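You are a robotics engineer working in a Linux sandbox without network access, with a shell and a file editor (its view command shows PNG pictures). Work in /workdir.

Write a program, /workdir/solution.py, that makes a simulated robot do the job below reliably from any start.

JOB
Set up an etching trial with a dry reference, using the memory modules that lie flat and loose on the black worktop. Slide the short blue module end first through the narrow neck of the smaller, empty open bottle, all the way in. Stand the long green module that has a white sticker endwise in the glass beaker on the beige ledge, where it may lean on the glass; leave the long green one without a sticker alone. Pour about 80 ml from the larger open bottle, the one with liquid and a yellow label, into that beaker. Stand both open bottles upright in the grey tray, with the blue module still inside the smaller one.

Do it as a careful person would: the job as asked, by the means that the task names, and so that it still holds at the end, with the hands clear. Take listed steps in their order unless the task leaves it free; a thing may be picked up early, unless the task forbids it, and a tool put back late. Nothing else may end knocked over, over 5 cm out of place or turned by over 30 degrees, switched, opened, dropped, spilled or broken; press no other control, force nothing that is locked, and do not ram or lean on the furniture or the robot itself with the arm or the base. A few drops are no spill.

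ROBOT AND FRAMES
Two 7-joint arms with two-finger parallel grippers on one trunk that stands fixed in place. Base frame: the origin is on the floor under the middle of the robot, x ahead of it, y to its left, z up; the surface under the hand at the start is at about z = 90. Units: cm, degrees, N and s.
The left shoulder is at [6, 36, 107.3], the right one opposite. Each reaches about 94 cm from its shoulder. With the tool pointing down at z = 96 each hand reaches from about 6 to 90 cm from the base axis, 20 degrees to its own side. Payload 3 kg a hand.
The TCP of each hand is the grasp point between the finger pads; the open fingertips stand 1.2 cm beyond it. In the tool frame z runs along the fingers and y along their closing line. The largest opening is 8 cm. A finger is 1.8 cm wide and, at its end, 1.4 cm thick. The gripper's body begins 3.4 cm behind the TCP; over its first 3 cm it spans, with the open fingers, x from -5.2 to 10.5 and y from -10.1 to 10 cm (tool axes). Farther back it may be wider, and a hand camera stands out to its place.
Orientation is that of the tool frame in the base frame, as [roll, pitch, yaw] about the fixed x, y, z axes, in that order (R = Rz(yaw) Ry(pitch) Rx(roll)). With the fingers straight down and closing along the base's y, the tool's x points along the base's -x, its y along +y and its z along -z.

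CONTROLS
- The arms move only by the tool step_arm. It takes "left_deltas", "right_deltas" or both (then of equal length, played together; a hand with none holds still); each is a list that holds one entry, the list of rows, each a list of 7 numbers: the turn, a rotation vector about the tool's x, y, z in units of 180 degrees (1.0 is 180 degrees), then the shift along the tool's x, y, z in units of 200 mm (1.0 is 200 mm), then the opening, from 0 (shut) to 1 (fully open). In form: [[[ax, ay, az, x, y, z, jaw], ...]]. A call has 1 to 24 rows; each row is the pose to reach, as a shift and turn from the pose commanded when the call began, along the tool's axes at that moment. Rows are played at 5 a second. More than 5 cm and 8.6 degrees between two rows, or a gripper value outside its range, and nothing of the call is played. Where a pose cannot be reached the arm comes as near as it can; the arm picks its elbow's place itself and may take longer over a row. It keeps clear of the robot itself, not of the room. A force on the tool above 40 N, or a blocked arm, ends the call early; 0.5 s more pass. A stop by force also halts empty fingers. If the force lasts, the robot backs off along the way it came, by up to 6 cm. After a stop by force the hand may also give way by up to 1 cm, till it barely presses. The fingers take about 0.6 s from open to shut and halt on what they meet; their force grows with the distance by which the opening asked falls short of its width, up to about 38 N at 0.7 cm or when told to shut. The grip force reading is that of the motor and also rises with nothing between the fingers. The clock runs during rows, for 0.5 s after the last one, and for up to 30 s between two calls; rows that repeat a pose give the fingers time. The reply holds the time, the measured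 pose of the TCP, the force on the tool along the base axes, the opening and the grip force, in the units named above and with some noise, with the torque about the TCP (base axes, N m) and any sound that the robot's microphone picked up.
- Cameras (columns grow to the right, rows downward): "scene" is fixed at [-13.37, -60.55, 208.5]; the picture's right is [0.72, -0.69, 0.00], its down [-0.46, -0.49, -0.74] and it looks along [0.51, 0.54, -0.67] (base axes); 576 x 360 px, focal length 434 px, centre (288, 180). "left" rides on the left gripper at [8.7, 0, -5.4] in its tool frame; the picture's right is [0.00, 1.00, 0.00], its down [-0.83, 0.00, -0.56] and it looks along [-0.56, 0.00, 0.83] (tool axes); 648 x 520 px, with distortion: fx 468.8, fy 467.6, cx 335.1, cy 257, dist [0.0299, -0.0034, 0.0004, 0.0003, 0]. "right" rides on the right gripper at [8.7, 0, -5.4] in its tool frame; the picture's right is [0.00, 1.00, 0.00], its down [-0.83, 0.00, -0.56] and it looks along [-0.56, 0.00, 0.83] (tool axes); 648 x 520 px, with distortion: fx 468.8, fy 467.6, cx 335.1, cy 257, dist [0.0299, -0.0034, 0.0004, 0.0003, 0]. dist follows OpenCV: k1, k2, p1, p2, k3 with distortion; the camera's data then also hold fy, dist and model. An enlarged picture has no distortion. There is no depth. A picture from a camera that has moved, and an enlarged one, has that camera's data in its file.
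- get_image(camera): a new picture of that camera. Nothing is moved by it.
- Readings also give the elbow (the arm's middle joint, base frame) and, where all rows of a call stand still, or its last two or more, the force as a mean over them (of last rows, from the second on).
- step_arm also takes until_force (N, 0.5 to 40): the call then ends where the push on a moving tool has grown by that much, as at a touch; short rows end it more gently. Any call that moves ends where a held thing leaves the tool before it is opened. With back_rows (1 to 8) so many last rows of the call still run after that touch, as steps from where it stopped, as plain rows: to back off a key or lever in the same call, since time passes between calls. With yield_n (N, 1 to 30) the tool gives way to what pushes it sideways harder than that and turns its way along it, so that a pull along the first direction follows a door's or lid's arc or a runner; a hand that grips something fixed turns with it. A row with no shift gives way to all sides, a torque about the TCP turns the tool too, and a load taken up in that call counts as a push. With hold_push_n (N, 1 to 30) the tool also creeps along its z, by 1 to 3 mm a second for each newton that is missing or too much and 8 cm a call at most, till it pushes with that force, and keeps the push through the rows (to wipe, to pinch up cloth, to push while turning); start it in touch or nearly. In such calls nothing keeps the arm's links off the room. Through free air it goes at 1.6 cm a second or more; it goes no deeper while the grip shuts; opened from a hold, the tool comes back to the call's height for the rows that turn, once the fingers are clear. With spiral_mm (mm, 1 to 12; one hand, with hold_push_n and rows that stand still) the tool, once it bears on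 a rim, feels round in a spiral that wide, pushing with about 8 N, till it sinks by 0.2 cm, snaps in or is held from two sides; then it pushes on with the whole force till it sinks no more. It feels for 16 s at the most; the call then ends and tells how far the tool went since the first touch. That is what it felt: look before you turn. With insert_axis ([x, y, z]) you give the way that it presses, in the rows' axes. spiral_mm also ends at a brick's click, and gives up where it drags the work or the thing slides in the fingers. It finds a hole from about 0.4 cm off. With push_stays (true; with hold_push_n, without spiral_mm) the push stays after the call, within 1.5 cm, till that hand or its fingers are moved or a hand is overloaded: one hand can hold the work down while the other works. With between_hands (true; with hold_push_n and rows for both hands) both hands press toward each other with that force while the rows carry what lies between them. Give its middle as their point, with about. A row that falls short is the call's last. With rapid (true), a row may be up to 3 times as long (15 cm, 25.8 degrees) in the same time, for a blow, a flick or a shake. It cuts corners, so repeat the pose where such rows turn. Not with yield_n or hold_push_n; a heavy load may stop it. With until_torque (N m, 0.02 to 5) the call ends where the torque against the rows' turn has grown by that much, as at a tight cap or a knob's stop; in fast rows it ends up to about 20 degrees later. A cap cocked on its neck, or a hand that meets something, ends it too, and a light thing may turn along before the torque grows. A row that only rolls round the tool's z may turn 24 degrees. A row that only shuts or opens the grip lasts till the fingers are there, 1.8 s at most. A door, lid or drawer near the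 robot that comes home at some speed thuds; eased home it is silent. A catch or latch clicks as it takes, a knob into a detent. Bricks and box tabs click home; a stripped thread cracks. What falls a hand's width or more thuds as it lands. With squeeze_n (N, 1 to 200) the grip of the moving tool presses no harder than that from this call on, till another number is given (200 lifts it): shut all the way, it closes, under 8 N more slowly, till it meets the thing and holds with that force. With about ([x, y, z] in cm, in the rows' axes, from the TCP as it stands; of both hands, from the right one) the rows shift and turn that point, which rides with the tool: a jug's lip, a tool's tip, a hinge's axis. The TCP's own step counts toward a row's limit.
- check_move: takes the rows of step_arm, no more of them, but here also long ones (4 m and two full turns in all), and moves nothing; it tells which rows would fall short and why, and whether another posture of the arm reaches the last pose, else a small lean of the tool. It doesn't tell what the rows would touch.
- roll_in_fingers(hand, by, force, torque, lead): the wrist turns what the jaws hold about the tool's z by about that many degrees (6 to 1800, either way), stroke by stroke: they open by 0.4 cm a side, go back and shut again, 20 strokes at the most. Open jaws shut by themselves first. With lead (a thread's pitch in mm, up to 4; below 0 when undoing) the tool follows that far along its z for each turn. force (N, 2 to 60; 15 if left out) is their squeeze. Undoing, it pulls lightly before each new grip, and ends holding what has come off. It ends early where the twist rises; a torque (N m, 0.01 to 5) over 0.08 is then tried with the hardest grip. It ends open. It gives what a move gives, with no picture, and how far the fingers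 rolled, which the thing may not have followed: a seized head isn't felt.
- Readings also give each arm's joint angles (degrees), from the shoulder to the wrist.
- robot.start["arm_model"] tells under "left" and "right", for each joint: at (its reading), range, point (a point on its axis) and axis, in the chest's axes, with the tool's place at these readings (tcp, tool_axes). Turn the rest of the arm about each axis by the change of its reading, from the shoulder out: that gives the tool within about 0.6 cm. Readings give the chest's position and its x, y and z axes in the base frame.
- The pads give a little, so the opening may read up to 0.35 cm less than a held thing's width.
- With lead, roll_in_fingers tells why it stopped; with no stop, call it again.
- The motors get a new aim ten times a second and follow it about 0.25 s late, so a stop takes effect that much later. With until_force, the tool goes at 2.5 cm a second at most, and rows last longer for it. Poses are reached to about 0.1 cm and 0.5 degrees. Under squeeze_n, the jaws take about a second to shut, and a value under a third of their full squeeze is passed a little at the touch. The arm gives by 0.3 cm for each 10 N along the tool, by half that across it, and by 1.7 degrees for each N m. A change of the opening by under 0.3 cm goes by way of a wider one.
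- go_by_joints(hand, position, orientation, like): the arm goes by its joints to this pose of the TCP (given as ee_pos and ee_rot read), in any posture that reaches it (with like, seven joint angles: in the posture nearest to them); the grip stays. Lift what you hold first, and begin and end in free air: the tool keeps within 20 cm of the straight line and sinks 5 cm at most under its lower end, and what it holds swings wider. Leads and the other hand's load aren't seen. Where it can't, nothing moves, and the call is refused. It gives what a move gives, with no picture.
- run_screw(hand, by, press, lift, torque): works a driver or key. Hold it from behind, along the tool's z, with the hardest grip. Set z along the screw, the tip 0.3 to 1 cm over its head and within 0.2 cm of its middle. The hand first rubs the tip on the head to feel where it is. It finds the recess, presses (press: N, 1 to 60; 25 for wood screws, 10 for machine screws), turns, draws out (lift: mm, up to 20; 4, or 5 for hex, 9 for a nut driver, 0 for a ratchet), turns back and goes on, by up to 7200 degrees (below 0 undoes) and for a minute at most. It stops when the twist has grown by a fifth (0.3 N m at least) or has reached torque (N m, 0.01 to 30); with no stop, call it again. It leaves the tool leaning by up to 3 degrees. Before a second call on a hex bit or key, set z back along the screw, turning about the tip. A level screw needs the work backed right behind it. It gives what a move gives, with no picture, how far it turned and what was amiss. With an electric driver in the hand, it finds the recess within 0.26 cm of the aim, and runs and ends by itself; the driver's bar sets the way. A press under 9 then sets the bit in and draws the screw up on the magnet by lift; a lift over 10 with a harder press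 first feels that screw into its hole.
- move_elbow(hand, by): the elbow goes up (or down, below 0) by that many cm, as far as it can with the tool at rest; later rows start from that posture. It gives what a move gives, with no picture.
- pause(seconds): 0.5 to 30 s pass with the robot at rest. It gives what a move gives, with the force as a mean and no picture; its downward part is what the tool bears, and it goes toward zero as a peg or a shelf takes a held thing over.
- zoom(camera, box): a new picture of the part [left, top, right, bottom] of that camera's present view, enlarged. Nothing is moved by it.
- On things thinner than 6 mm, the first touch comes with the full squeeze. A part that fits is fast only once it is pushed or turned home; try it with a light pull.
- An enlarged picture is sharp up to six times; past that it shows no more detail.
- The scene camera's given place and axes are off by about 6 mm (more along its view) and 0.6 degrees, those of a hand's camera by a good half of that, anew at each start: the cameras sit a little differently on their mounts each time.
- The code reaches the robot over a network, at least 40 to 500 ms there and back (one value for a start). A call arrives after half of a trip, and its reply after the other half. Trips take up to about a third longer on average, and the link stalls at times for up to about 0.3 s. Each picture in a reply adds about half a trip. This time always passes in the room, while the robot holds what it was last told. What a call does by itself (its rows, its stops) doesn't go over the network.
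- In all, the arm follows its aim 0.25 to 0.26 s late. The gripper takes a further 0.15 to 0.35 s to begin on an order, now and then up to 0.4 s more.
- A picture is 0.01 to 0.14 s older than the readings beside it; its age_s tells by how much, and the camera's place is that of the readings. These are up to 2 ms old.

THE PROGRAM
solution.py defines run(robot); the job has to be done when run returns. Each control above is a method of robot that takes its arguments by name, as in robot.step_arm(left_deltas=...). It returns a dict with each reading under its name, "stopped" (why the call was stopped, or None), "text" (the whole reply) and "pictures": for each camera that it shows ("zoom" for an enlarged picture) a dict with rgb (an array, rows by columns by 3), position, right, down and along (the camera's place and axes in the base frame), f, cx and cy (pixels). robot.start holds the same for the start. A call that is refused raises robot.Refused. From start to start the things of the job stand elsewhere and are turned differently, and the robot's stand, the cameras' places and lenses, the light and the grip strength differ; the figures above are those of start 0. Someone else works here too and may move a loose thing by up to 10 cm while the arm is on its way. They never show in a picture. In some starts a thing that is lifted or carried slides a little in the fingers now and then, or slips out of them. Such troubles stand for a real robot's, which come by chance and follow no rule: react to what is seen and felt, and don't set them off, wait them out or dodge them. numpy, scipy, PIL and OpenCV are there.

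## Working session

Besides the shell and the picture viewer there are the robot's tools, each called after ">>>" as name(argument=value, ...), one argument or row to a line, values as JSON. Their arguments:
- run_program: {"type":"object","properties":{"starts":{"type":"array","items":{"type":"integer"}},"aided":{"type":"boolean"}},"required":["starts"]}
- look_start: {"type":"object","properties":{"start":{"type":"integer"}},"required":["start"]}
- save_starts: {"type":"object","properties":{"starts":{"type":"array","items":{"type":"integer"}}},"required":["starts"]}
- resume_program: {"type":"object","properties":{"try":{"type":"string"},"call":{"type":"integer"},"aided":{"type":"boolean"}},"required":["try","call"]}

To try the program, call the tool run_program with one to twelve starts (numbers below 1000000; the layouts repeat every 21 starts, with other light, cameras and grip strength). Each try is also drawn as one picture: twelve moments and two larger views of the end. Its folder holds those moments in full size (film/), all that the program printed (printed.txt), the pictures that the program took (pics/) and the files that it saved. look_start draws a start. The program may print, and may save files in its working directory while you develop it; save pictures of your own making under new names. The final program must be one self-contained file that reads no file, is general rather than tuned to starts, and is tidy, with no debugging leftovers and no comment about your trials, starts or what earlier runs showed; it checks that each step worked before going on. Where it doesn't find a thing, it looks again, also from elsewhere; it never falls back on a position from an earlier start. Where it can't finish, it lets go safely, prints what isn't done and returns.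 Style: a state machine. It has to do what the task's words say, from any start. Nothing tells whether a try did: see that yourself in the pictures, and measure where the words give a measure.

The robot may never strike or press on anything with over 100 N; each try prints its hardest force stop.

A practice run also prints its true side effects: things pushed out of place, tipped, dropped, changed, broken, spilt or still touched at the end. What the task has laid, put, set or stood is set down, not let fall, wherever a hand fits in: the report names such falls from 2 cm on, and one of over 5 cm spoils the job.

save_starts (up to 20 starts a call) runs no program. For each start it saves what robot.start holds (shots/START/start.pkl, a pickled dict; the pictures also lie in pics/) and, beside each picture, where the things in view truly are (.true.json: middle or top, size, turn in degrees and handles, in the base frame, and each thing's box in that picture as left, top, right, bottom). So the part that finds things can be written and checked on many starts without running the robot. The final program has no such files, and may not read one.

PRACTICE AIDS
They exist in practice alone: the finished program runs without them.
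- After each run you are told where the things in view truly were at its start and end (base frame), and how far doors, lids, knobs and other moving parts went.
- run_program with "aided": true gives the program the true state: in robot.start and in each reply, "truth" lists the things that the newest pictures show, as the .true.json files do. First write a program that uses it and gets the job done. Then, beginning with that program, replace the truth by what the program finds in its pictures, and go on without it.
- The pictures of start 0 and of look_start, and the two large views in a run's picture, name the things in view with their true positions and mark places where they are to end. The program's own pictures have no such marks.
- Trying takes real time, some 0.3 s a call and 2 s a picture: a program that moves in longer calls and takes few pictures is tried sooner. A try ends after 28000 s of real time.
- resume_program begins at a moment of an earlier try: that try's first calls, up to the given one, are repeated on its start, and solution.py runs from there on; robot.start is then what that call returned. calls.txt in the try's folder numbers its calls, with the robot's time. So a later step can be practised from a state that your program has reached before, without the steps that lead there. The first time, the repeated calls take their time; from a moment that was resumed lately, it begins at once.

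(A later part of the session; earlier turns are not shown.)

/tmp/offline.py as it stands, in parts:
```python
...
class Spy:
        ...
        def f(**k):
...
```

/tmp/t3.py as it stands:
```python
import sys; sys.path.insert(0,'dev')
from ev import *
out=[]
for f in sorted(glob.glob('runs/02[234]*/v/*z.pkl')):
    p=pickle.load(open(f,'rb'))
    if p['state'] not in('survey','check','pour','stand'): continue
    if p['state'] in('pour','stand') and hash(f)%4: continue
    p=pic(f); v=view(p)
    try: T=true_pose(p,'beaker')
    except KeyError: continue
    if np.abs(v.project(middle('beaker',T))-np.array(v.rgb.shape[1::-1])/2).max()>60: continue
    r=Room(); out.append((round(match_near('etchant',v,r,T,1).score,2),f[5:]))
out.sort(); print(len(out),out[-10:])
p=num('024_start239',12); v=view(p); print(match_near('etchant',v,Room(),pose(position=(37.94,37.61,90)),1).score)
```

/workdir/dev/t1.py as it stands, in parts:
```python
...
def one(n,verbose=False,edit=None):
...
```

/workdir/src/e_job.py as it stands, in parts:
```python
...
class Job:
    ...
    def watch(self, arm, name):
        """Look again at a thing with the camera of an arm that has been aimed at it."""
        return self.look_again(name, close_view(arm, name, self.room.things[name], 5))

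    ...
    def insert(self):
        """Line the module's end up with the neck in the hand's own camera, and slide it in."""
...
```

View /workdir/viz/m424.png

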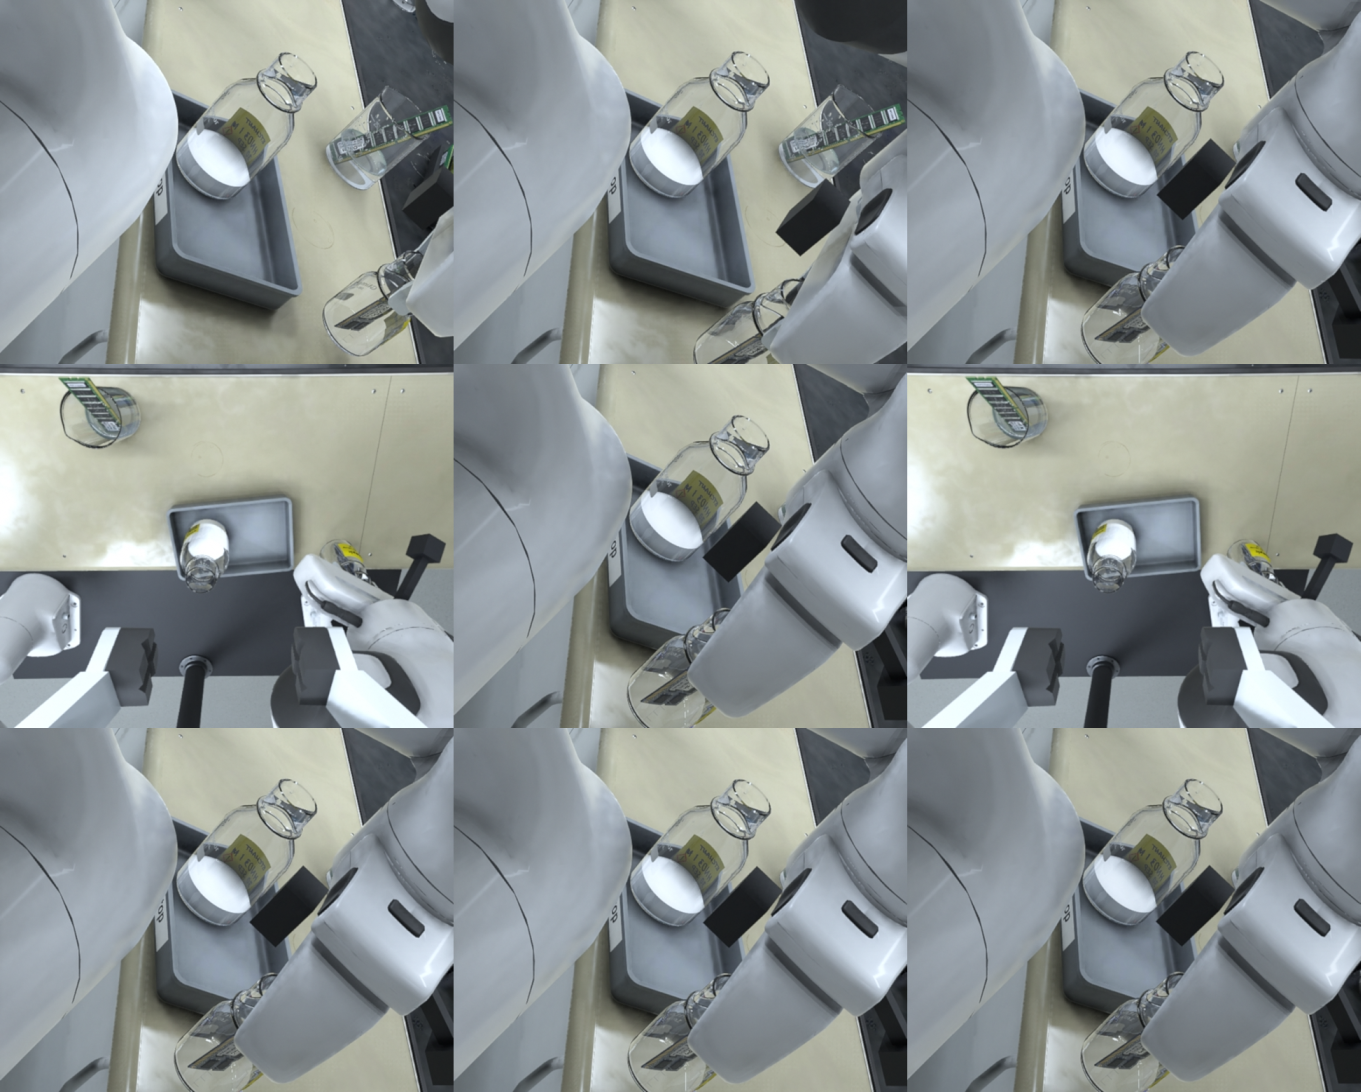

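View /workdir/runs/032_start424/film.png

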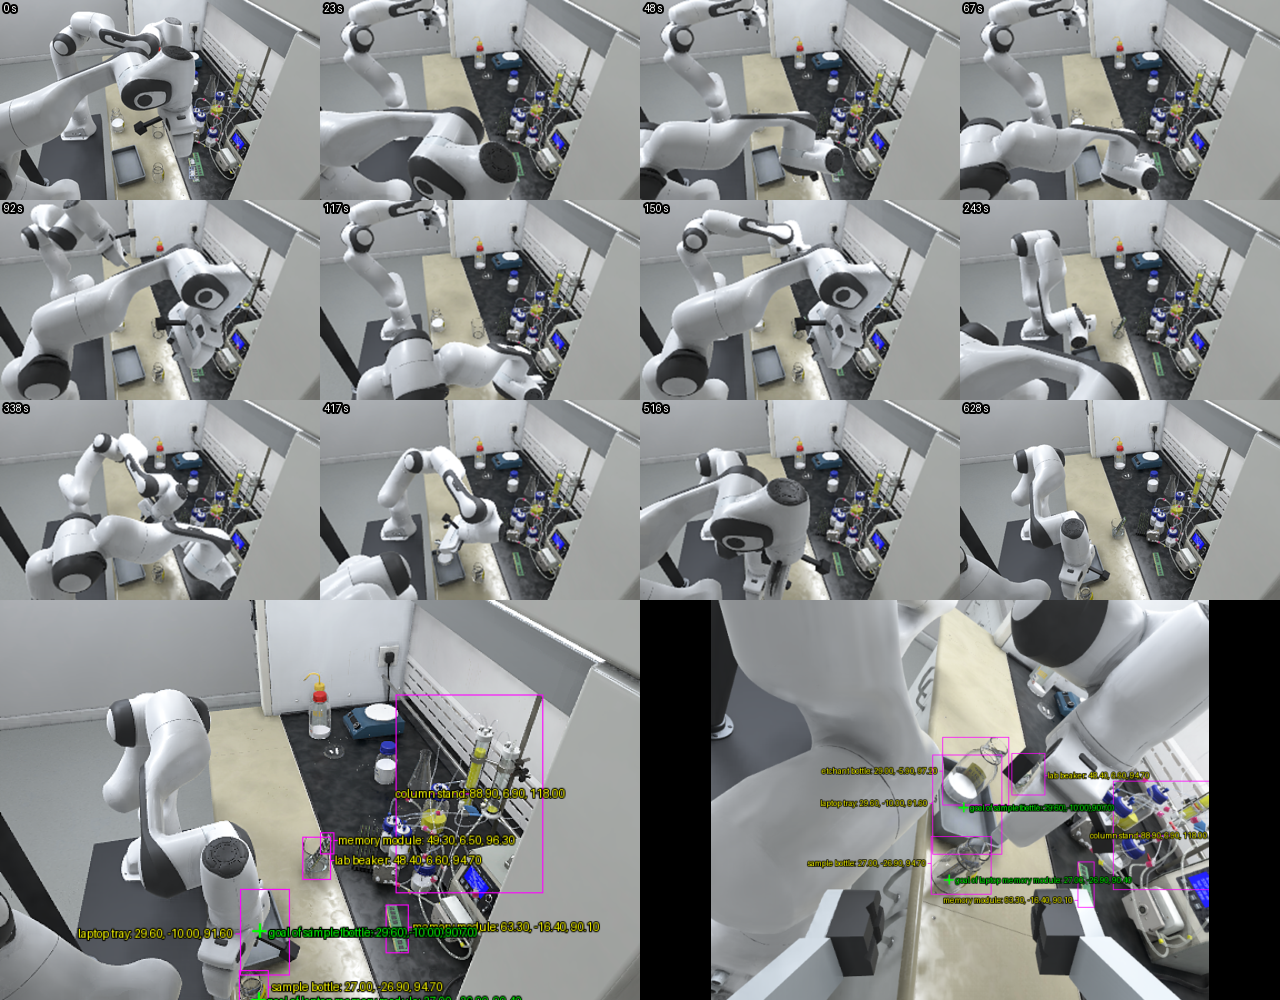

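```bash
cd /workdir; cat src/c_move.py
```

```text
# ---------------------------------------------------------------- room model

LEDGE_DEPTH = 31.5
FAR = 200.0
# The hood and its fixed equipment as (x from, x to, y from, y to, z from, z to), measured from
# the corner where the ledge's far edge meets the hood's right wall.
HOOD = np.array([
    (-LEDGE_DEPTH, FAR, -10, FAR, -FAR, TABLE - 1.2),    # ledge and worktop
    (-6.5, FAR, -FAR, 0, 0, FAR),                        # right wall
    (-12, 0, -12, 2, 0, 110),                            # plug and cord
    (-6, FAR, -FAR, FAR, 164, FAR),                      # sash
    (19, FAR, 27, FAR, 0, 148),                          # pump, stand and flasks
    (15.5, 25, 34, 47, 95.5, 99.5),                      # middle of the pump's hose
    (17.8, 25, 27, 34, 95.5, 101),                       # its end
    (8.5, 25, 49.5, 62, 0, 99),                          # flow cell
    (4.5, 25, 59.5, 78, 0, 96.5),                        # board rack
    (15, 25, 48, 74, 0, 111),                            # capped bottles
])
MAST = np.array([(-40, -10, -12, 12, 0, 175)])
NEAREST_CORNER = np.array([50.0, -37.0])   # keep-out bound that holds until the hood has been seen
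OVERHEAD = TABLE + 16                      # whatever is higher passes over every loose thing
# The heights of a carried bottle's foot. It clears the tray's rim even if it has slid to the fingertips.
OVER_LEDGE, OVER_RIM = 2.5, 5.7


def box_distance(points, low, high):
    """Distance of points from a box; below zero inside it."""
    outside = np.moveaxis(np.maximum(low - points, points - high), -1, 0)
    return np.sqrt(sum(np.maximum(part, 0) ** 2 for part in outside)) + np.minimum(reduce(np.maximum, outside), 0)


def thing_distance(name, local):
    """Distance of points, given in a thing's own frame, from that thing."""
    if name in GLASS:
        glass = GLASS[name]
        profile = np.stack([np.hypot(local[..., 0], local[..., 1]), local[..., 2]], -1)
        return np.minimum(box_distance(profile, -FAR, (glass.radius, glass.shoulder)),
                          box_distance(profile, -FAR, (glass.neck, glass.height)))
    if name == "tray":
        half = TRAY * (0.5, 0.5, 1)
        hollow = half + (-0.5, -0.5, FAR)
        return np.maximum(box_distance(local, -half, half), -box_distance(local, -hollow, hollow))
    return box_distance(local, -MODULES[name] / 2, MODULES[name] / 2)


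class Room:
    """Where things are, and how near a set of balls comes to them."""

    def __init__(self):
        self.corner = NEAREST_CORNER
        self.things = {}       # name: pose, of everything that has been seen and is not held
        self.poor_views = []   # where a camera was when it did not see what the present step needs

    def place(self, name):
        return self.things[name][:3, 3]

    def has_failed_from(self, eye, within):
        return any(np.linalg.norm(eye - place) < within for place in self.poor_views)

    def lies_flat(self, name):
        return name not in GLASS and name != "tray" and self.place(name)[2] < TABLE + 1.5

    def tray_distance(self, points):
        """How far points are from the tray, seen from above; below zero over it."""
        return box_distance(apply(inverse(self.things["tray"]), points)[..., :2], -TRAY[:2] / 2, TRAY[:2] / 2)

    def lift_needed(self, name, feet):
        """How far a carried bottle has to be raised, when its foot is at these places."""
        beside = self.tray_distance(feet) - GLASS[name].radius - 2
        return np.maximum(TABLE + np.clip(OVER_RIM - beside, OVER_LEDGE, OVER_RIM) - feet[..., 2], 0)

    def clearance(self, centres, radii, ignore=()):
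        boxes = np.vstack([HOOD + np.repeat([*self.corner, 0], 2), MAST])
        distance = box_distance(centres[..., None, :], boxes[:, ::2], boxes[:, 1::2]).min(-1)
        for name, T in self.things.items():
            if name not in ignore and not self.lies_flat(name):
                distance = np.minimum(distance, thing_distance(name, apply(inverse(T), centres)))
        return (distance - radii).min(-1)


# ---------------------------------------------------------------- moving an arm

SAFE_GAP = 0.8       # least clearance on a path that the tool follows exactly
ROOMY_GAP = 3.5      # clearance that is sought everywhere, and kept on the way between places
Option = namedtuple("Option", "cost poses note sight", defaults=(None, None))
Plan = namedtuple("Plan", "cost option poses postures")


def overhead(T, balls):
    """The tool pose, raised till all of the tool and its load passes over the loose things."""
    lowest = (apply(T, balls[:, :3])[:, 2] - balls[:, 3]).min()
    return shifted(T, UP * max(0, OVERHEAD - lowest))


def hidden_share(sight, centres, radii):
    """The share of the lines of sight, given as points along them, that pass through a ball."""
    return (cdist(sight.reshape(-1, 3), centres) < radii).any(1).reshape(len(sight), -1).any(0).mean()


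def cheapest_first(options, work_out, least_extra):
    """Yield the plans for the options in about the order of their cost, working out no more than that takes."""
    waiting, ready = sorted(options, key=lambda option: option.cost), []
    while waiting or ready:
        if ready and (not waiting or ready[0].cost < waiting[0].cost + least_extra):
            yield ready.pop(0)
        else:
            ready = sorted([*ready, *work_out(waiting.pop(0))], key=lambda plan: plan.cost)


class Arm:
    """One arm: its readings, what it holds, planning and moving."""

    def __init__(self, robot, side, room):
        self.robot, self.side, self.room = robot, side, room
        self.outwards = 1 if side == "left" else -1
        self.chain = Chain(robot.start, side)
        self.other = None
        self.asked_opening = FULL_OPENING
        self.grip = None
        self.origin = None                # where the held thing was taken from,
        self.first_grip = None            # how it sat in the fingers then
        self.held_opening = 0.0           # and how wide they stood
        self.claimed = np.zeros((0, 7))   # postures it is about to pass, which the other arm keeps clear of
        self.lens = None                  # a picture of its camera, for the camera's data
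        self.mount_error = np.eye(4)      # of that camera
        self.random = np.random.default_rng(0)
        self.read(robot.start)
        self.home = self.posture

    def read(self, reply):
        self.T = pose(Rotation.from_euler("xyz", reply[f"{self.side}_ee_rot"], degrees=True).as_matrix(),
                      reply[f"{self.side}_ee_pos"])
        self.posture = np.array(reply[f"{self.side}_joint angles"])
        self.opening = reply[f"{self.side}_opening"]

    def call(self, control, **arguments):
        try:
            reply = getattr(self.robot, control)(**arguments)
        except self.robot.Refused as refusal:
            raise Trouble(f"{control} was refused: {refusal}") from refusal
        self.read(reply)
        self.other.read(reply)
        return reply

    # ---- planning

    def balls(self):
        return tool_balls(self.opening, self.grip)

    def occupied(self, ahead=True):
        """Centres and radii of the balls round this arm, where it is or, looking ahead, where it is about to be."""
        centres, radii = self.chain.balls(self.claimed if ahead and len(self.claimed) else self.posture, self.balls())
        return centres.reshape(-1, 3), np.tile(radii, len(centres))

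    def upper_arm(self, postures):
        """Centres and radii of the balls from the shoulder to the elbow, which may be in the camera's way."""
        centres, radii = self.chain.balls(postures, HAND_BALLS)
        return centres[:, :12], radii[:12]

    def clearance(self, postures, balls, ignore=(), ahead=True):
        centres, radii = self.chain.balls(postures, balls)
        theirs, their_radii = self.other.occupied(ahead)
        near = box_distance(theirs, centres.min((0, 1)), centres.max((0, 1))) < 20
        to_other = (cdist(centres.reshape(-1, 3), theirs[near]) - their_radii[near]).min(1, initial=FAR)
        to_other = (to_other.reshape(-1, len(radii)) - radii).min(1) / 2 - 1
        tool = slice(len(self.chain.ball_links), None)
        to_own = (np.linalg.norm(centres[:, tool, None] - centres[:, None, :7], axis=-1)
                  - radii[tool, None] - radii[:7]).min((1, 2)) - 1
        return np.minimum(self.room.clearance(centres, radii, ignore), np.minimum(to_other, to_own))

    def discomfort(self, postures, balls, ignore, least=SAFE_GAP):
        """For each posture a cost of being near things or joint limits; infinite when nearer than the least gap."""
        clearance = self.clearance(postures, balls, ignore)
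        cost = np.maximum(ROOMY_GAP - clearance, 0) + (np.maximum(30 - self.chain.slack(postures), 0) / 13) ** 3
        return np.where(clearance < least, np.inf, cost)

    def tool_fits(self, poses, balls, ignore=()):
        centres = np.array([apply(T, balls[:, :3]) for T in poses])
        return self.room.clearance(centres, balls[:, 3], ignore).min() >= SAFE_GAP

    def trace(self, posture, poses, balls, ignore=()):
        """The cost of following the poses from a posture, and the postures passed."""
        passed = self.chain.track(posture, poses)
        if passed is None or self.chain.slack(passed[1:]).min() < 8:
            return np.inf, None
        least = min(SAFE_GAP, self.clearance(passed[:1], balls, ignore)[0] - 0.1)
        whirl = np.abs(np.diff(passed, axis=0)).max()   # large near a singular posture
        return self.discomfort(passed[1:], balls, ignore, least).max() + max(0, whirl - 8) / 2, passed

    def plans(self, options, balls, ignore=()):
        """Yield plans that come down from overhead and follow an option's poses."""

        def work_out(option):
            ends = self.chain.postures(option.poses[-1]) if self.tool_fits(option.poses, balls, ignore) else []
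            if not len(ends):
                return
            poses = [overhead(option.poses[0], balls)] + option.poses
            change = np.abs(ends - self.posture)
            travel = (change.max(1) + change[:, [0, 2]].min(1) + np.abs(ends - self.home)[:, :3].max(1)) / 120
            if option.sight is not None:
                places, radii = self.upper_arm(ends)
                travel += [10 * hidden_share(option.sight, centres, radii) for centres in places]
            costs = self.discomfort(ends, balls, ignore) + travel
            for _ in range(3):
                best = costs.argmin()
                if np.isfinite(costs[best]):
                    cost, passed = self.trace(ends[best], poses[::-1], balls, ignore)
                    if np.isfinite(cost):
                        yield Plan(option.cost + cost + travel[best], option, poses, passed[::-1])
                    costs[np.abs(ends - ends[best]).max(1) < 30] = np.inf

        return cheapest_first(options, work_out, 1.2)

    def ways_round(self, A, B, grip, balls):
        """A bottle's three best ways between two tool poses that bend at most once, with their costs."""
        shares, aside = np.linspace(0, 1, 17), heading(bearing((B - A)[:3, 3]) + 90)
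        straight = np.array([blend(A, B, share) for share in shares])
        bends = [(0.5, 0), *product((0.25, 0.5, 0.75), (-18, -13, -9, -6, -3, 3, 6, 9, 13, 18))]
        offsets = np.array([np.outer(np.interp(shares, (0, at, 1), (0, swerve, 0)), aside) for at, swerve in bends])
        feet = (straight @ grip.pose)[:, :3, 3] + offsets
        offsets[..., 2] = self.room.lift_needed(grip.name, feet)
        centres = np.array([apply(T, balls[:, :3]) for T in straight]) + offsets[:, :, None]
        nearness = np.maximum(ROOMY_GAP - self.room.clearance(centres, balls[:, 3]), 0)
        ways = []
        for (at, swerve), near, offset, foot in zip(bends, nearness, offsets, feet):
            over_floor = swerve and np.interp(at, shares, foot[:, 0]) < self.room.corner[0] - LEDGE_DEPTH + 4
            if near.max() <= ROOMY_GAP - SAFE_GAP and not over_floor:
                cost = near.max() + 3 * near.mean() + abs(swerve) / 10 + offset[:, 2].mean()
                ways.append((cost, [shifted(T, by) for T, by in zip(straight, offset)]))
        return sorted(ways, key=lambda way: way[0])[:3]

    def carry_plans(self, posture, options, grip):
        """Yield plans that take an open bottle upright to an option and through it, as low as it can go."""
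        balls, start = tool_balls(2 * GLASS[grip.name].radius, grip), self.chain.tool(posture)

        def at_height(T, height):
            return shifted(T, UP * (TABLE + height - (T @ grip.pose)[2, 3]))

        def work_out(option):
            if not self.tool_fits(option.poses, balls) or not len(self.chain.postures(option.poses[-1])):
                return
            for height in (OVER_LEDGE, 12, 16):
                ends = at_height(start, height), at_height(option.poses[0], height)
                for way_cost, way in self.ways_round(*ends, grip, balls):
                    cost, passed = self.trace(posture, way + option.poses, balls)
                    if np.isfinite(cost):
                        cost = option.cost + (height / 4) ** 2 + (cost + way_cost) / 2
                        yield Plan(cost, option, way + option.poses[:1], passed)
                        return

        return cheapest_first(options, work_out, 3.5)

    def route(self, goal, least_gap):
        """Postures that lead to the goal in straight, clear joint moves (two growing trees), or None."""
        balls = self.balls()
        ends = np.array([self.posture, goal])

        def margin(postures):
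            centres, radii = self.chain.balls(postures, balls)
            height = (centres[..., 2] - radii)[:, len(self.chain.ball_links) - 4:].min(1) - OVERHEAD
            return np.minimum(self.clearance(postures, balls, ahead=False), height + ROOMY_GAP + 1)

        def clear(a, b):
            way = np.linspace(a, b, int(np.abs(b - a).max() / 2) + 2)
            near_ends = (at_ends - 0.3 + np.abs(way[:, None] - ends).max(2) / 8).min(1)
            return (margin(way) >= np.minimum(least_gap, near_ends)).all()

        at_ends = margin(ends)
        trees = [[ends[0]]], [[ends[1]]]
        way = list(ends) if clear(*ends) else None
        for attempt in range(200):
            if way:
                break
            own, opposite = trees[attempt % 2], trees[1 - attempt % 2]
            aim = self.random.normal(ends[0] + self.random.random() * (ends[1] - ends[0]), min(8 + attempt / 2, 50))
            branch = min(own, key=lambda b: np.linalg.norm(b[-1] - aim))
            node = branch[-1] + (aim - branch[-1]) * min(1, 40 / np.abs(aim - branch[-1]).max())
            if self.chain.slack(node) > 8 and clear(branch[-1], node):
                own.append(branch + [node])
                rest = min(opposite, key=lambda b: np.linalg.norm(b[-1] - node))
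                if clear(node, rest[-1]):
                    way = (own[-1] + rest[::-1])[::-1 if attempt % 2 else 1]
        if not way:
            return None
        short = [0]
        while short[-1] < len(way) - 1:
            short.append(next(k for k in range(len(way) - 1, short[-1], -1)
                              if k == short[-1] + 1 or clear(way[short[-1]], way[k])))
        way = [way[k] for k in short]
        for share, k in product((0.6, 0.4, 0.25), range(1, len(way) - 1)):
            node = way[k] + share * ((way[k - 1] + way[k + 1]) / 2 - way[k])
            if clear(way[k - 1], node) and clear(node, way[k + 1]):
                way[k] = node
        return way[1:]

    # ---- moving

    def travel(self, route):
        """Play a route, in pieces so short and straight that the arm keeps to it. Tells whether it did."""
        route, start = list(route), self.posture
        while route:
            change = np.abs(route[0] - start)
            tips = self.chain.frames(np.linspace(start, route[0], 9))[1][:, TOOL_LINK]
            stray = np.linalg.norm(tips - np.linspace(tips[0], tips[-1], 9), axis=1).max()
            sag = min(tips[0, 2], tips[-1, 2]) - tips[:, 2].min()
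            if stray < 10 and sag < 3 and (change < (50, 50, 50, 60, 60, 60, 100)).all() and self.go_to(route[0]):
                start = route.pop(0)
                if np.abs(np.diff(self.chain.frames([self.posture, start])[1], axis=0)).max() > 5:
                    return False
            elif change.max() > 8:
                route.insert(0, (start + route[0]) / 2)
            else:
                return False
        return True

    def go_to(self, posture):
        """One move by the joints. Tells whether the robot took it on."""
        T = self.chain.tool(posture)
        try:
            reply = self.call("go_by_joints", hand=self.side, position=T[:3, 3].tolist(), like=posture.tolist(),
                              orientation=Rotation.from_matrix(T[:3, :3]).as_euler("xyz", degrees=True).tolist())
        except Trouble:
            return False
        self.check(reply)
        return True

    def start_on(self, plan):
        """Travel to where a plan begins. Tells whether that was possible."""
        for _ in range(3):
            route = self.route(plan.postures[0], ROOMY_GAP) or self.route(plan.postures[0], ROOMY_GAP / 2)
            if not route:
                break
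            if self.travel(route):
                self.claim(plan)
                return True
        return False

    def go(self, options):
        """Travel to overhead of the best option that can be carried out; None if there is none.

        When the best ten have no way there, only those are tried that lie somewhere else.
        """
        self.rise()
        tried = []
        for plan in islice(self.plans(options, self.balls()), 120):
            if len(tried) < 10 or min(gap(plan.poses[0], T)[0] for T in tried) > 12:
                if self.start_on(plan):
                    return plan.option
                tried.append(plan.poses[0])
        return None

    def claim(self, plan):
        self.claimed = np.vstack([plan.postures[:-1:3], plan.postures[-1]])

    def rise(self):
        """Go straight up, out from among the loose things; with a bottle only as high as it is carried."""
        self.claimed = self.claimed[:0]
        if self.holds_bottle():
            above = shifted(self.T, UP * self.room.lift_needed(self.grip.name, self.load()[:3, 3]))
        else:
            above = overhead(self.T, self.balls())
        if gap(self.T, above)[0] > 1:
            self.follow([above])

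    def park(self):
        """Get out of the other arm's way, if there is a way."""
        places = [self.chain.shoulder + heading(self.outwards * a) * 42 + UP * 20 for a in (50, 35, 65)]
        if min(np.linalg.norm(self.T[:3, 3] - place) for place in places) > 3:
            self.go([Option(rank, [pose(axes(-UP, heading(a)), place)])
                     for rank, place in enumerate(places) for a in range(0, 360, 45)])
        self.claimed = self.claimed[:0]

    def check(self, reply):
        if reply["stopped"]:
            raise Trouble(f"the {self.side} arm stopped: {reply['stopped']}")
        self.check_grip()

    def play(self, poses, **extras):
        """One step_arm call with a row for each pose."""
        rows = []
        for T in poses:
            step = inverse(self.T) @ T
            turn = Rotation.from_matrix(step[:3, :3]).as_rotvec() / np.pi
            rows.append([*turn.tolist(), *(step[:3, 3] / 20).tolist(), self.asked_opening / FULL_OPENING])
        return self.call("step_arm", **{f"{self.side}_deltas": [rows]}, **extras)

    def follow(self, poses, speed=12.0, turn_rate=24.0, **extras):
        """Move the tool through the poses, easing in and out. The speeds are means, a second."""
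        fine = 8
        path = densify([self.T] + list(poses), speed / 5 / fine, turn_rate / 5 / fine)
        for part in np.array_split(np.arange(1, len(path)), int(np.ceil(len(path) / (24 * fine)))):
            count = min(24, int(np.ceil(len(part) / fine)) + 1)
            share = (1 - np.cos(np.pi * np.arange(1, count + 1) / count)) / 2
            self.check(self.play([path[part[0] - 1 + round(s * len(part))] for s in share], **extras))
        if gap(self.T, poses[-1])[0] > 1:
            raise Trouble(f"the {self.side} arm fell short")

    def feel(self, way, force, step=0.1):
        """Move along a vector until the push has grown by the force. Tells whether it has."""
        path = densify([self.T, shifted(self.T, way)], step, 1)[1:]
        for k in range(0, len(path), 24):
            if self.play(path[k:k + 24], until_force=force)["stopped"]:
                self.check_grip()
                return True
        return False

    def set_opening(self, opening):
        self.asked_opening = opening
        self.play([self.T] * 3)

    def load(self):
        """The pose of what it holds."""
        return self.T @ self.grip.pose

    def holds_bottle(self):
        return self.grip is not None and self.grip.name in BOTTLES

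    def holds_body(self):
        """Whether it holds the large bottle round the body rather than the neck."""
        return self.grip is not None and self.held_opening > 2 * GLASS["etchant"].neck + 1

    def has_lost_grip(self):
        return self.grip is not None and self.opening < self.held_opening - 0.7

    def check_grip(self):
        if self.has_lost_grip():
            raise Trouble(f"the {self.grip.name} has slipped out of the fingers")

    def take(self, name, width):
        """Shut the fingers on a thing of that width."""
        self.set_opening(0)
        if abs(self.opening - (width - 0.15)) > 0.35:
            found = self.opening
            self.set_opening(min(FULL_OPENING, found + 1.5))
            raise Trouble(f"the fingers shut to {found:.1f} cm on the {name}")
        self.origin, self.held_opening = self.room.things.pop(name), self.opening
        self.grip = self.first_grip = Grip(name, inverse(self.T) @ self.origin)

    def release(self, opening):
        name, T, self.grip = self.grip.name, self.load(), None
        self.room.things[name] = T if name in MODULES else pose(position=(*T[:2, 3], TABLE))
        self.set_opening(opening)

    def set_down(self, opening):
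        """Lower what is held till it stands, let go and draw the fingers off."""
        if not self.feel(UP * (TABLE - 1.5 - self.load()[2, 3]), 2.5):
            raise Trouble(f"the {self.grip.name} found nothing to stand on")
        self.release(opening)
        self.follow([shifted(self.T, UP * 4)], speed=4)

    def weigh(self, seconds):
        weight = -self.call("pause", seconds=seconds)[f"{self.side}_mean force"][2]
        self.check_grip()
        return weight
```

```bash
cd /workdir; cat dev/t3.py; echo ------; cat dev/t1.py; echo -----; cat runs/032_start424/pics/230_zoom.json | head -c 1500; sed -n 222,272p src/d_eye.py
```

```text
import sys; sys.path.insert(0,'/workdir/dev')
import t1, numpy as np
def ed(f):
    ns=f.ns; init=ns['Job'].__init__
    def i(self,robot):
        init(self,robot); self.todo=list(ns['STEPS'][2:]); b=ns['true_pose']('beaker')[:3,3]; away=ns['bearing'](b-self.left.chain.shoulder)
        self.room.things['green']=ns['pose'](ns['axes'](ns['slope'](away+180,30),ns['slope'](away,60)),b+ns['heading'](away)*.8+ns['UP']*6.3)
    ns['Job'].__init__=i
if __name__=='__main__':
    for n in sys.argv[1:]: t1.one(int(n),False,ed)
------
import sys,time,io,contextlib; sys.path.insert(0,'/workdir/dev')
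from fake import Fake
import numpy as np
src=''.join(open('/workdir/'+f).read() for f in 'src/a_core.py src/b_arm.py src/c_move.py src/d_eye.py dev/stub.py src/e_job.py dev/spy.py'.split())
open('/tmp/offline.py','w').write(src)
def load():
    ns={}; exec(compile(src,'/tmp/offline.py','exec'),ns); return ns
def one(n,verbose=False,edit=None):
    ns=load(); out=[]; full=[]
    def pr(*a):
        l=' '.join(str(x) for x in a); full.append(l)
        if l.startswith('=='):
            if a[1] not in('survey','orient','check'): out.append('|'+a[1][:2])
        elif 'POSTURE' in l: pass
        elif not l.startswith(' ') and not l.startswith('Done') and not l.startswith('At '): out.append('<'+l[-200:]+'>')
    ns['print']=pr
    claim=ns['Arm'].claim
    def cl(self,plan):
        if len(plan.option.poses)>1 and (self.grip or sys._getframe(1).f_code.co_name=='start_on') and not (self.grip and self.grip.name in ns['MODULES'] and sys._getframe(1).f_code.co_name!='start_on'):
            T=plan.option.poses[-1 if ns['STATE'][0]!='pour' else 0]; c=self.clearance(plan.postures,self.balls(),['sample','beaker','etchant']).min()
            h=(plan.poses[0]@self.grip.pose)[2,3]-90 if self.grip and self.grip.name in ns['GLASS'] else None
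            out.append('%s c%.1f y%d p%d%s%s s%d'%(self.side[0],plan.cost,ns['bearing'](T[:3,2] if T[2,2]>-.99 else T[:3,0]),np.degrees(np.arcsin(-T[2,2].clip(-1,1))).round(),' tw%d'%plan.option.note[1] if ns['STATE'][0]=='pour' else '',' h%.0f'%h if h else '',self.chain.slack(plan.postures).min()))
        claim(self,plan)
    ns['Arm'].claim=cl
    f=Fake(ns,n)
    if edit: edit(f)
    ns['run'](f)
    print(n,' '.join(out),'go',sum('go_b' in l for l in full))
    if verbose: print('\n'.join(full))
    return ns
if __name__=='__main__':
    for n in sys.argv[1:]:
        if n!='v': one(int(n),'v' in sys.argv)
-----
{"position": [1.53, -57.93, 132.02], "right": [0.8243, -0.0091, 0.5662], "down": [0.3968, -0.7041, -0.5888], "along": [0.404, 0.7101, -0.5768], "f": 1116.7, "cx": 329.0, "cy": 264.6, "age_s": 0.032}    else:
        contrast = ahead - behind if kind == RISE else np.abs(ahead - behind)
    return np.maximum(np.maximum(contrast[..., 0], contrast[..., 1]), contrast[..., 2])


def ways_across(pattern, eye):
    """The direction across each edge point, as seen from a place in the pattern's frame."""
    across = np.cross(pattern.points - eye, pattern.tangents)
    return across / np.copysign(np.linalg.norm(across, axis=1), (across * pattern.normals).sum(1))[:, None]


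def snap_edges(pattern, T, view, reach):
    """For each edge point the direction across it, the way to the best edge, and its clearness."""
    across = ways_across(pattern, apply(inverse(T), view.position))
    points, ways = apply(T, pattern.points)[:, None], (across @ T[:3, :3].T)[:, None]
    pixel = view.pixel_size(points.mean((0, 1)))
    width = max(pattern.width, pixel * (2.2 if DARK_LINE in pattern.kinds else 1.2))
    offsets = np.linspace(-reach, reach, 21)
    behind, middle, ahead = (view.levels(points + (offsets + side)[:, None] * ways, 0.3 * width / pixel)
                             for side in (-width, 0, width))
    contrast = np.choose(pattern.kinds[:, None], [edge_contrast(behind, middle, ahead, kind) for kind in range(3)])
    best = (np.nan_to_num(contrast) * np.exp(-0.5 * (offsets / reach) ** 2)).argmax(1)
    clearness = np.clip(contrast[np.arange(len(best)), best] / pattern.contrast, 0, 1)
    return across, offsets[best], clearness * (np.abs(offsets[best]) < reach)


def fit(pattern, start, view, spread, reaches):
    """Move a pattern onto the edges in a picture, in passes that each look so far for them.

    spread: how far the pose may be off along and about each of its own axes.
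    """
    scale = np.array(spread) * np.repeat([1, np.pi / 180], 3)
    pixel = view.pixel_size(apply(start, pattern.points).mean(0))
    change, T = np.zeros(6), start
    for reach in reaches:
        across, offsets, clearness = snap_edges(pattern, T, view, reach)
        noise, step = max(pixel, reach / 4), np.zeros(6)
        rows, misses = np.c_[across, np.cross(pattern.points, across)] * scale / noise, offsets / noise
        for _ in range(4):
            trusted = rows.T * np.nan_to_num(clearness) / (1 + (misses - rows @ step) ** 2)
            step = np.linalg.solve(trusted @ rows + np.eye(6), trusted @ misses - change)
        change = change + step
        T = start @ pose(Rotation.from_rotvec((change * scale)[3:]).as_matrix(), (change * scale)[:3])
    return Match(mean_in_view(snap_edges(pattern, T, view, max(0.08, pixel))[2]), T)


def runs_along(view, points, tangents):
    """How well the edges in a picture run along a line, given by points and tangents: 1 if all do, 0 by chance."""
    rays = points - view.position
    across = np.cross(rays, tangents)
    ways = [way / np.linalg.norm(way, axis=1, keepdims=True) for way in (across, np.cross(across, rays))]
```

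>>> save_starts(
  starts=[424],
)

```text
shots/424: start.pkl, pics/000_scene.true.json, pics/000_right.true.json, pics/000_left.true.json
```

```bash
cd /workdir; cat dev/fake.py; echo -----; cat dev/stub.py; echo ----; ls shots
```

```text
"""Kinematic stand-in for the robot, for checking plans offline."""
import pickle, json, numpy as np
from scipy.spatial.transform import Rotation
class Fake:
    class Refused(Exception): pass
    def __init__(s,ns,start,jitter=None):
        s.ns=ns; s.start=pickle.load(open(f'/workdir/shots/{start}/start.pkl','rb'))
        s.things=[]
        for c in ('scene','left','right'):
            t=json.load(open(f'/workdir/shots/{start}/pics/000_{c}.true.json')); s.things+=t['things'] if isinstance(t,dict) else t
        s.start['truth']=s.things
        s.chain={h:ns['Chain'](s.start,h) for h in('left','right')}; s.q={h:np.array(s.start[h+'_joint angles']) for h in s.chain}; s.open={h:8. for h in s.chain}; s.t=0; s.poured=0
    def reply(s,stopped=None):
        r=dict(stopped=stopped,text='',clock=round(s.t,1))
        for h in s.chain:
            T=s.chain[h].tool(s.q[h]); r.update({h+'_ee_pos':T[:3,3].round(2).tolist(),h+'_ee_rot':Rotation.from_matrix(T[:3,:3]).as_euler('xyz',degrees=True).tolist(),h+'_joint angles':s.q[h].tolist(),h+'_opening':s.open[h],h+'_contact_force':[0,0,0],h+'_mean force':[0,0,-3.4+s.poured*.0098],h+'_grasp_force':0})
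        return r
    def go_by_joints(s,hand,like,**k): s.q[hand]=np.array(like); s.t+=2; return s.reply()
    def pause(s,seconds): s.t+=seconds; return s.reply()
    def get_image(s,camera): return dict(pictures={camera:{}})
    def step_arm(s,**k):
        job=s.ns['JOB']; stopped=None
        for h in s.chain:
            if h+'_deltas' in k:
                rows=k[h+'_deltas'][0]; assert 1<=len(rows)<=24; T=s.chain[h].tool(s.q[h]); P=[T@s.ns['pose'](Rotation.from_rotvec(np.array(r[:3])*np.pi).as_matrix(),np.array(r[3:6])*20) for r in rows]
                for A,B in zip([T]+P,P):
                    d,a=s.ns['gap'](A,B); assert d<=5 and a<=8.6,(d,a)
                if k.get('until_force') in (2.0,2.5): P=P[:11]; stopped='touch'
                q=s.chain[h].track(s.q[h],P); assert q is not None,'stall'; s.q[h]=q[-1]; s.t+=len(rows)/5+.5
                arm=getattr(job,h)
                if rows[-1][6]>0:
                    s.open[h]=rows[-1][6]*8
                    for n in ('etchant','sample'):
                        if n in job.room.things:
                            t=s.ns['SPY'].truth[s.ns['NAMES'][n]]; t['centre'][:2]=job.room.place(n)[:2].tolist()
                elif not arm.grip: s.open[h]={'blue':2.9,'green':3.05}.get(job.step.thing,7.0 if job.step.use.name=='POUR' else 3.9)
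                else:
                    if arm.grip.name=='etchant': s.poured=max(s.poured,(np.degrees(np.arccos(min(1,(P[-1]@arm.grip.pose)[2,2])))-81.8)*8.7)
        return s.reply(stopped)
-----


NAMES=dict(blue='laptop memory module',green='memory module',sample='sample bottle',etchant='etchant bottle',beaker='lab beaker',tray='laptop tray',plain='plain')
class SView: pass
def take_view(arm,*a):
    v=SView(); v.position=(arm.T@CAMERA_MOUNT)[:3,3]; v.arm=arm; return v
def calibrate(arm): arm.lens=True
def true_pose(name):
    if name=='plain': return pose(spin(UP,-99),[*(find_corner(0)+(10.1,42.2)),90.1])
    t=SPY.truth[NAMES[name]]; c=np.array(t['centre'],float)
    if name in GLASS: return pose(position=[c[0],c[1],t['foot_top_z'][0]])
    if name=='tray': return pose(spin(UP,t['yaw']),[c[0],c[1],TABLE])
    return pose(spin(UP,t['yaw']),c)
def find_corner(views): return np.array(SPY.truth['column stand']['centre'][:2])-[98.9,21.9]+[63.2,-43.5]
def find(name,views,room): return true_pose(name)
def find_near(name,view,room): return true_pose(name)
def follow_module(name,view,expected,pivots,slides):
    if name=='green' and not view.arm.grip:
        up=expected[:3,3]-foot_of(name,expected); R=pose(spin(np.cross(UP,up),8)); A=pose(position=pivots[-1])
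        return shifted(A@R@inverse(A)@expected,-UP*0.55)
    return expected
def find_neck(name,view,room): return true_pose(name)
def find_bottle_in_hand(arm,view): return arm.grip
def hangs_by_fingertips(arm,view): return False
----
0
1
10
11
12
13
14
15
16
17
18
19
2
20
21
22
23
3
4
42
424
5
6
7
8
9
```

```bash
cd /workdir; cat > dev/t5.py <<'E'
"""hidden share of each watch view (robot model) over the layouts"""
import sys; sys.path.insert(0,'/workdir/dev')
import t1, t3, numpy as np
def ed(f,bottles=True):
    if bottles: t3.ed(f)
    ns=f.ns; watch=ns['Job'].watch
    def w(self,arm,name):
        pts=ns['apply'](self.room.things[name],ns['PATTERNS'][name].points); eye=(arm.T@ns['CAMERA_MOUNT'])[:3,3]
        rays=np.linspace(pts,eye,60)[1:-8]; b=ns['hiding_balls'](arm)
        ns['print']('%s%d'%(name[0],100*ns['hidden_share'](rays,b[:,:3],b[:,3])))
        return watch(self,arm,name)
    ns['Job'].watch=w
if __name__=='__main__':
    for n in sys.argv[1:]:
        if n!='all': t1.one(int(n),False,lambda f: ed(f,'all' not in sys.argv))
E
export OMP_NUM_THREADS=1; (timeout 550 python -u dev/t5.py 424 0 1 2 3 4 5 6 7 8 9 | sed 's/> </ /g' > /tmp/a.txt &  timeout 550 python -u dev/t5.py 10 11 12 13 14 15 16 17 18 19 20 | sed 's/> </ /g' > /tmp/b.txt; wait); cat /tmp/a.txt /tmp/b.txt
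```

```text
424 |pi l c1.9 y90 p20 s37 |po l c3.8 y74 p20 tw30 h2 s18 l c3.8 y89 p20 tw60 h2 s34 l c3.6 y59 p20 tw30 h2 s20 <b0 b0 b0 b0 b0 b0> |st l c5.2 y149 p20 h6 s34 <t28 t0 t0 t21> |pi l c1.0 y-59 p90 s30 |st l c4.3 y-60 p90 h5 s32 <t4 t4 t29 t10 The job is done. END real 77> go 39
0 |pi r c1.6 y29 p20 s33 |po r c2.7 y0 p20 tw0 h2 s35 <b0 b0 b0 b0 b0> |st r c4.3 y-59 p20 h2 s34 <t0 t8 t20> |pi r c0.7 y-120 p90 s50 |st r c4.5 y-120 p90 h2 s15 <t0 t0 t14 The job is done. END real 15> go 28
1 |pi r c3.1 y45 p20 s23 |po r c3.4 y15 p20 tw0 h2 s24 <b0 b0 b0 b0 b0> |st r c4.8 y-14 p20 h5 s28 r c4.8 y15 p20 h5 s18 r c5.7 y45 p20 h5 s14 <t1 t0 t10> |pi l c1.2 y119 p90 s57 |st l c3.6 y119 p90 h2 s32 <t0 t0 t0 t0 The job is done. END real 25> go 38
2 |pi l c2.4 y59 p20 s18 |po l c2.5 y60 p20 tw0 h2 s18 <b0 b0 b0 b0 b0> |st l c5.1 y-150 p20 h2 s20 <t0 t50 t48 t47> |pi l c1.1 y59 p90 s26 |st l c3.8 y60 p90 h2 s39 <t0 t0 t0 t16 The job is done. END real 19> go 41
3 |pi l c1.5 y-120 p20 s34 |po l c2.6 y-134 p20 tw-30 h2 s18 <b0 b0 b0 b0> |st l c11.4 y-104 p20 h2 s12 <STOW: the large bottle is better carried to the tray by its neck> |re |pi l c0.8 y90 p90 s39 |st l c3.8 y89 p90 h2 s16 <t0 t0 t0 t21> |pi l c1.4 y119 p90 s26 |st l c4.1 y119 p90 h2 s43 <t0 t0 t10 The job is done. END real 66> go 55
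4 |pi l c1.9 y75 p20 s30 |po l c3.6 y60 p20 tw0 h2 s31 <b0 b0 b0 b0 b10 b17> |st l c5.0 y119 p20 h3 s39 <t33 t17 t32> |pi l c1.1 y-59 p90 s28 |st l c4.3 y-60 p90 h5 s29 <t4 t4 t29 t10 The job is done. END real 105> go 37
5 |pi l c1.1 y-165 p20 s49 |po l c4.6 y-90 p20 tw30 h2 s19 <b0 b0 b0 b0 b0> |st l c4.4 y-119 p20 h2 s23 <t0 t0 t0 t20> |pi l c1.2 y59 p90 s62 |st l c3.5 y59 p90 h2 s20 <t0 t9 t5 The job is done. END real 52> go 35
6 |pi l c1.5 y45 p20 s27 |po l c2.2 y44 p20 tw0 h2 s28 <b0 b0 b0 b6> |st l c3.5 y44 p20 h2 s40 <t0 t0 t47> |pi r c0.5 y-90 p90 s32 |st r c3.6 y-120 p90 h2 s33 <t0 t0 t0 t13 The job is done. END real 12> go 30
7 |pi l c1.0 y-120 p20 s39 |po l c2.8 y-120 p20 tw-30 h3 s16 <b0 b0 b0 b0 b0> |st l c6.1 y120 p20 h2 s43 <t0 t0 t0 t21> |pi l c1.2 y59 p90 s25 |st l c3.4 y60 p90 h2 s37 <t17 t0 t0 t17 The job is done. END real 24> go 35
8 |pi l c0.8 y119 p20 s35 |po l c5.2 y60 p20 tw0 h2 s35 <b0 b0 b0 b0 b0 b10 b17> |st l c4.9 y60 p20 h5 s34 <t0 t36 t31> |pi r c0.9 y-149 p90 s26 |st r c3.6 y-119 p90 h2 s27 <t0 t0 t20 The job is done. END real 37> go 41
9 |pi l c1.3 y45 p20 s22 |po l c4.0 y-14 p20 tw60 h2 s20 <b0 b0 b0 b0 b7 b17> |st l c10.1 y14 p20 h12 s22 <STOW: the large bottle is better carried to the tray by its neck> |re |pi l c0.8 y119 p90 s43 |st l c4.5 y119 p90 h6 s18 <t0 t0 t0 t22> |pi l c1.2 y29 p90 s55 |st l c4.4 y59 p90 h3 s45 <t0 t0 t8 t33 The job is done. END real 37> go 59
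10 |pi l c1.3 y-135 p20 s53 |po l c3.0 y-135 p20 tw0 h2 s13 <b0 b0 b0 b0> |st l c10.8 y-164 p20 h12 s50 <STOW: the large bottle is better carried to the tray by its neck> |re |pi l c0.7 y59 p90 s21 |st l c3.9 y59 p90 h2 s23 <t0 t0 t0 t21> |pi r c1.4 y-120 p90 s20 |st r c3.5 y-119 p90 h2 s22 <t0 t0 t14 t16 The job is done. END real 27> go 46
11 |pi r c2.8 y45 p20 s22 |po r c3.0 y15 p20 tw0 h2 s23 <b0 b0 b0 b0> |st r c4.7 y-14 p20 h2 s25 <STOW: there is no way to the tray with this grasp> |re |pi r c1.2 y-149 p90 s54 |st r c4.0 y-149 p90 h2 s39 <t0 t0 t18 t13> |pi l c1.0 y59 p90 s37 |st l c3.8 y59 p90 h2 s30 <t0 t0 t8 t12 The job is done. END real 37> go 55
12 |pi l c0.8 y-135 p20 s35 |po l c3.1 y-135 p20 tw0 h2 s12 <b0 b0 b0 b0> |st l c11.1 y-164 p20 h12 s40 <STOW: the large bottle is better carried to the tray by its neck> |re |pi r c1.4 y-149 p90 s45 |st r c3.8 y-149 p90 h2 s34 <t0 t0 t0 t5> |pi r c2.8 y-120 p70 s17 |st r c4.2 y-150 p70 h2 s13 <t0 t0 t16 The job is done. END real 34> go 67
13 |pi r c2.6 y-14 p30 s51 |po r c2.7 y-29 p30 tw30 h2 s32 <b0 b0 b18 b25> |st r c4.0 y-30 p30 h2 s47 <t0 t17 t9> |pi l c1.3 y29 p90 s33 |st l c3.5 y30 p90 h2 s35 <t0 t0 t18 The job is done. END real 26> go 41
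14 |pi l c1.8 y-165 p20 s47 |po l c3.3 y-120 p20 tw-30 h2 s16 <b0 b0 b0 b0 b0> |st l c4.3 y-89 p20 h2 s16 <t0 t0 t0 t27> |pi r c0.8 y-120 p90 s32 |st r c4.1 y-119 p90 h2 s33 <t0 t0 t0 t16 The job is done. END real 24> go 35
15 |pi r c1.8 y-14 p20 s61 |po r c2.4 y-29 p20 tw0 h2 s36 <b0 b0 b0 b0 b0 b0> |st r c5.0 y-59 p20 h5 s34 <t1 t16 t20> |pi l c1.9 y-59 p70 s27 |st l c4.5 y-59 p70 h2 s27 <t13 t0 t0 t24 The job is done. END real 41> go 35
16 |pi r c1.4 y0 p20 s52 |po r c2.2 y0 p20 tw0 h2 s26 <b0 b0 b0 b0> |st r c4.0 y0 p20 h2 s18 <t0 t0 t8> |pi r c0.7 y-59 p90 s39 |st r c3.7 y-59 p90 h2 s18 <t0 t0 t0 t16 The job is done. END real 11> go 29
17 |pi l c0.9 y105 p20 s46 |po l c2.7 y90 p20 tw0 h2 s40 <b21 b0 b0 b31 b32> |st l c3.8 y89 p20 h2 s30 <t0 t0 t0 t20> |pi r c2.3 y-120 p70 s49 |st r c3.1 y-120 p70 h2 s50 <t0 t0 t0 t5 The job is done. END real 16> go 39
18 |pi l c0.9 y90 p20 s32 |po l c4.0 y75 p20 tw30 h2 s32 l c3.3 y60 p20 tw30 h2 s32 l c3.3 y30 p20 tw0 h2 s32 <b0 b0 b0 b0 b0 b0> |st l c5.0 y-30 p20 h5 s14 <t0 t0 t0 t20> |pi l c1.0 y59 p90 s48 |st l c4.0 y59 p90 h2 s41 <t0 t0 t2 t5 The job is done. END real 37> go 44
19 |pi l c1.4 y-120 p20 s44 |po l c2.8 y-119 p20 tw-30 h2 s22 <b0 b0 b0 b0> |st l c3.8 y-119 p20 h2 s22 <t0 t0 t0 t12> |pi l c1.6 y-30 p90 s31 |st l c3.8 y-59 p90 h2 s26 <t0 t0 t8 The job is done. END real 33> go 37
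20 |pi l c1.1 y180 p20 s32 |po l c3.4 y-135 p20 tw-30 h2 s19 <b0 b0 b0 b0 b0> |st l c4.6 y-134 p20 h2 s17 <t0 t0 t0 t21> |pi l c1.5 y29 p90 s22 |st l c3.7 y30 p90 h2 s29 <t0 t0 t0 t17 The job is done. END real 101> go 42
```

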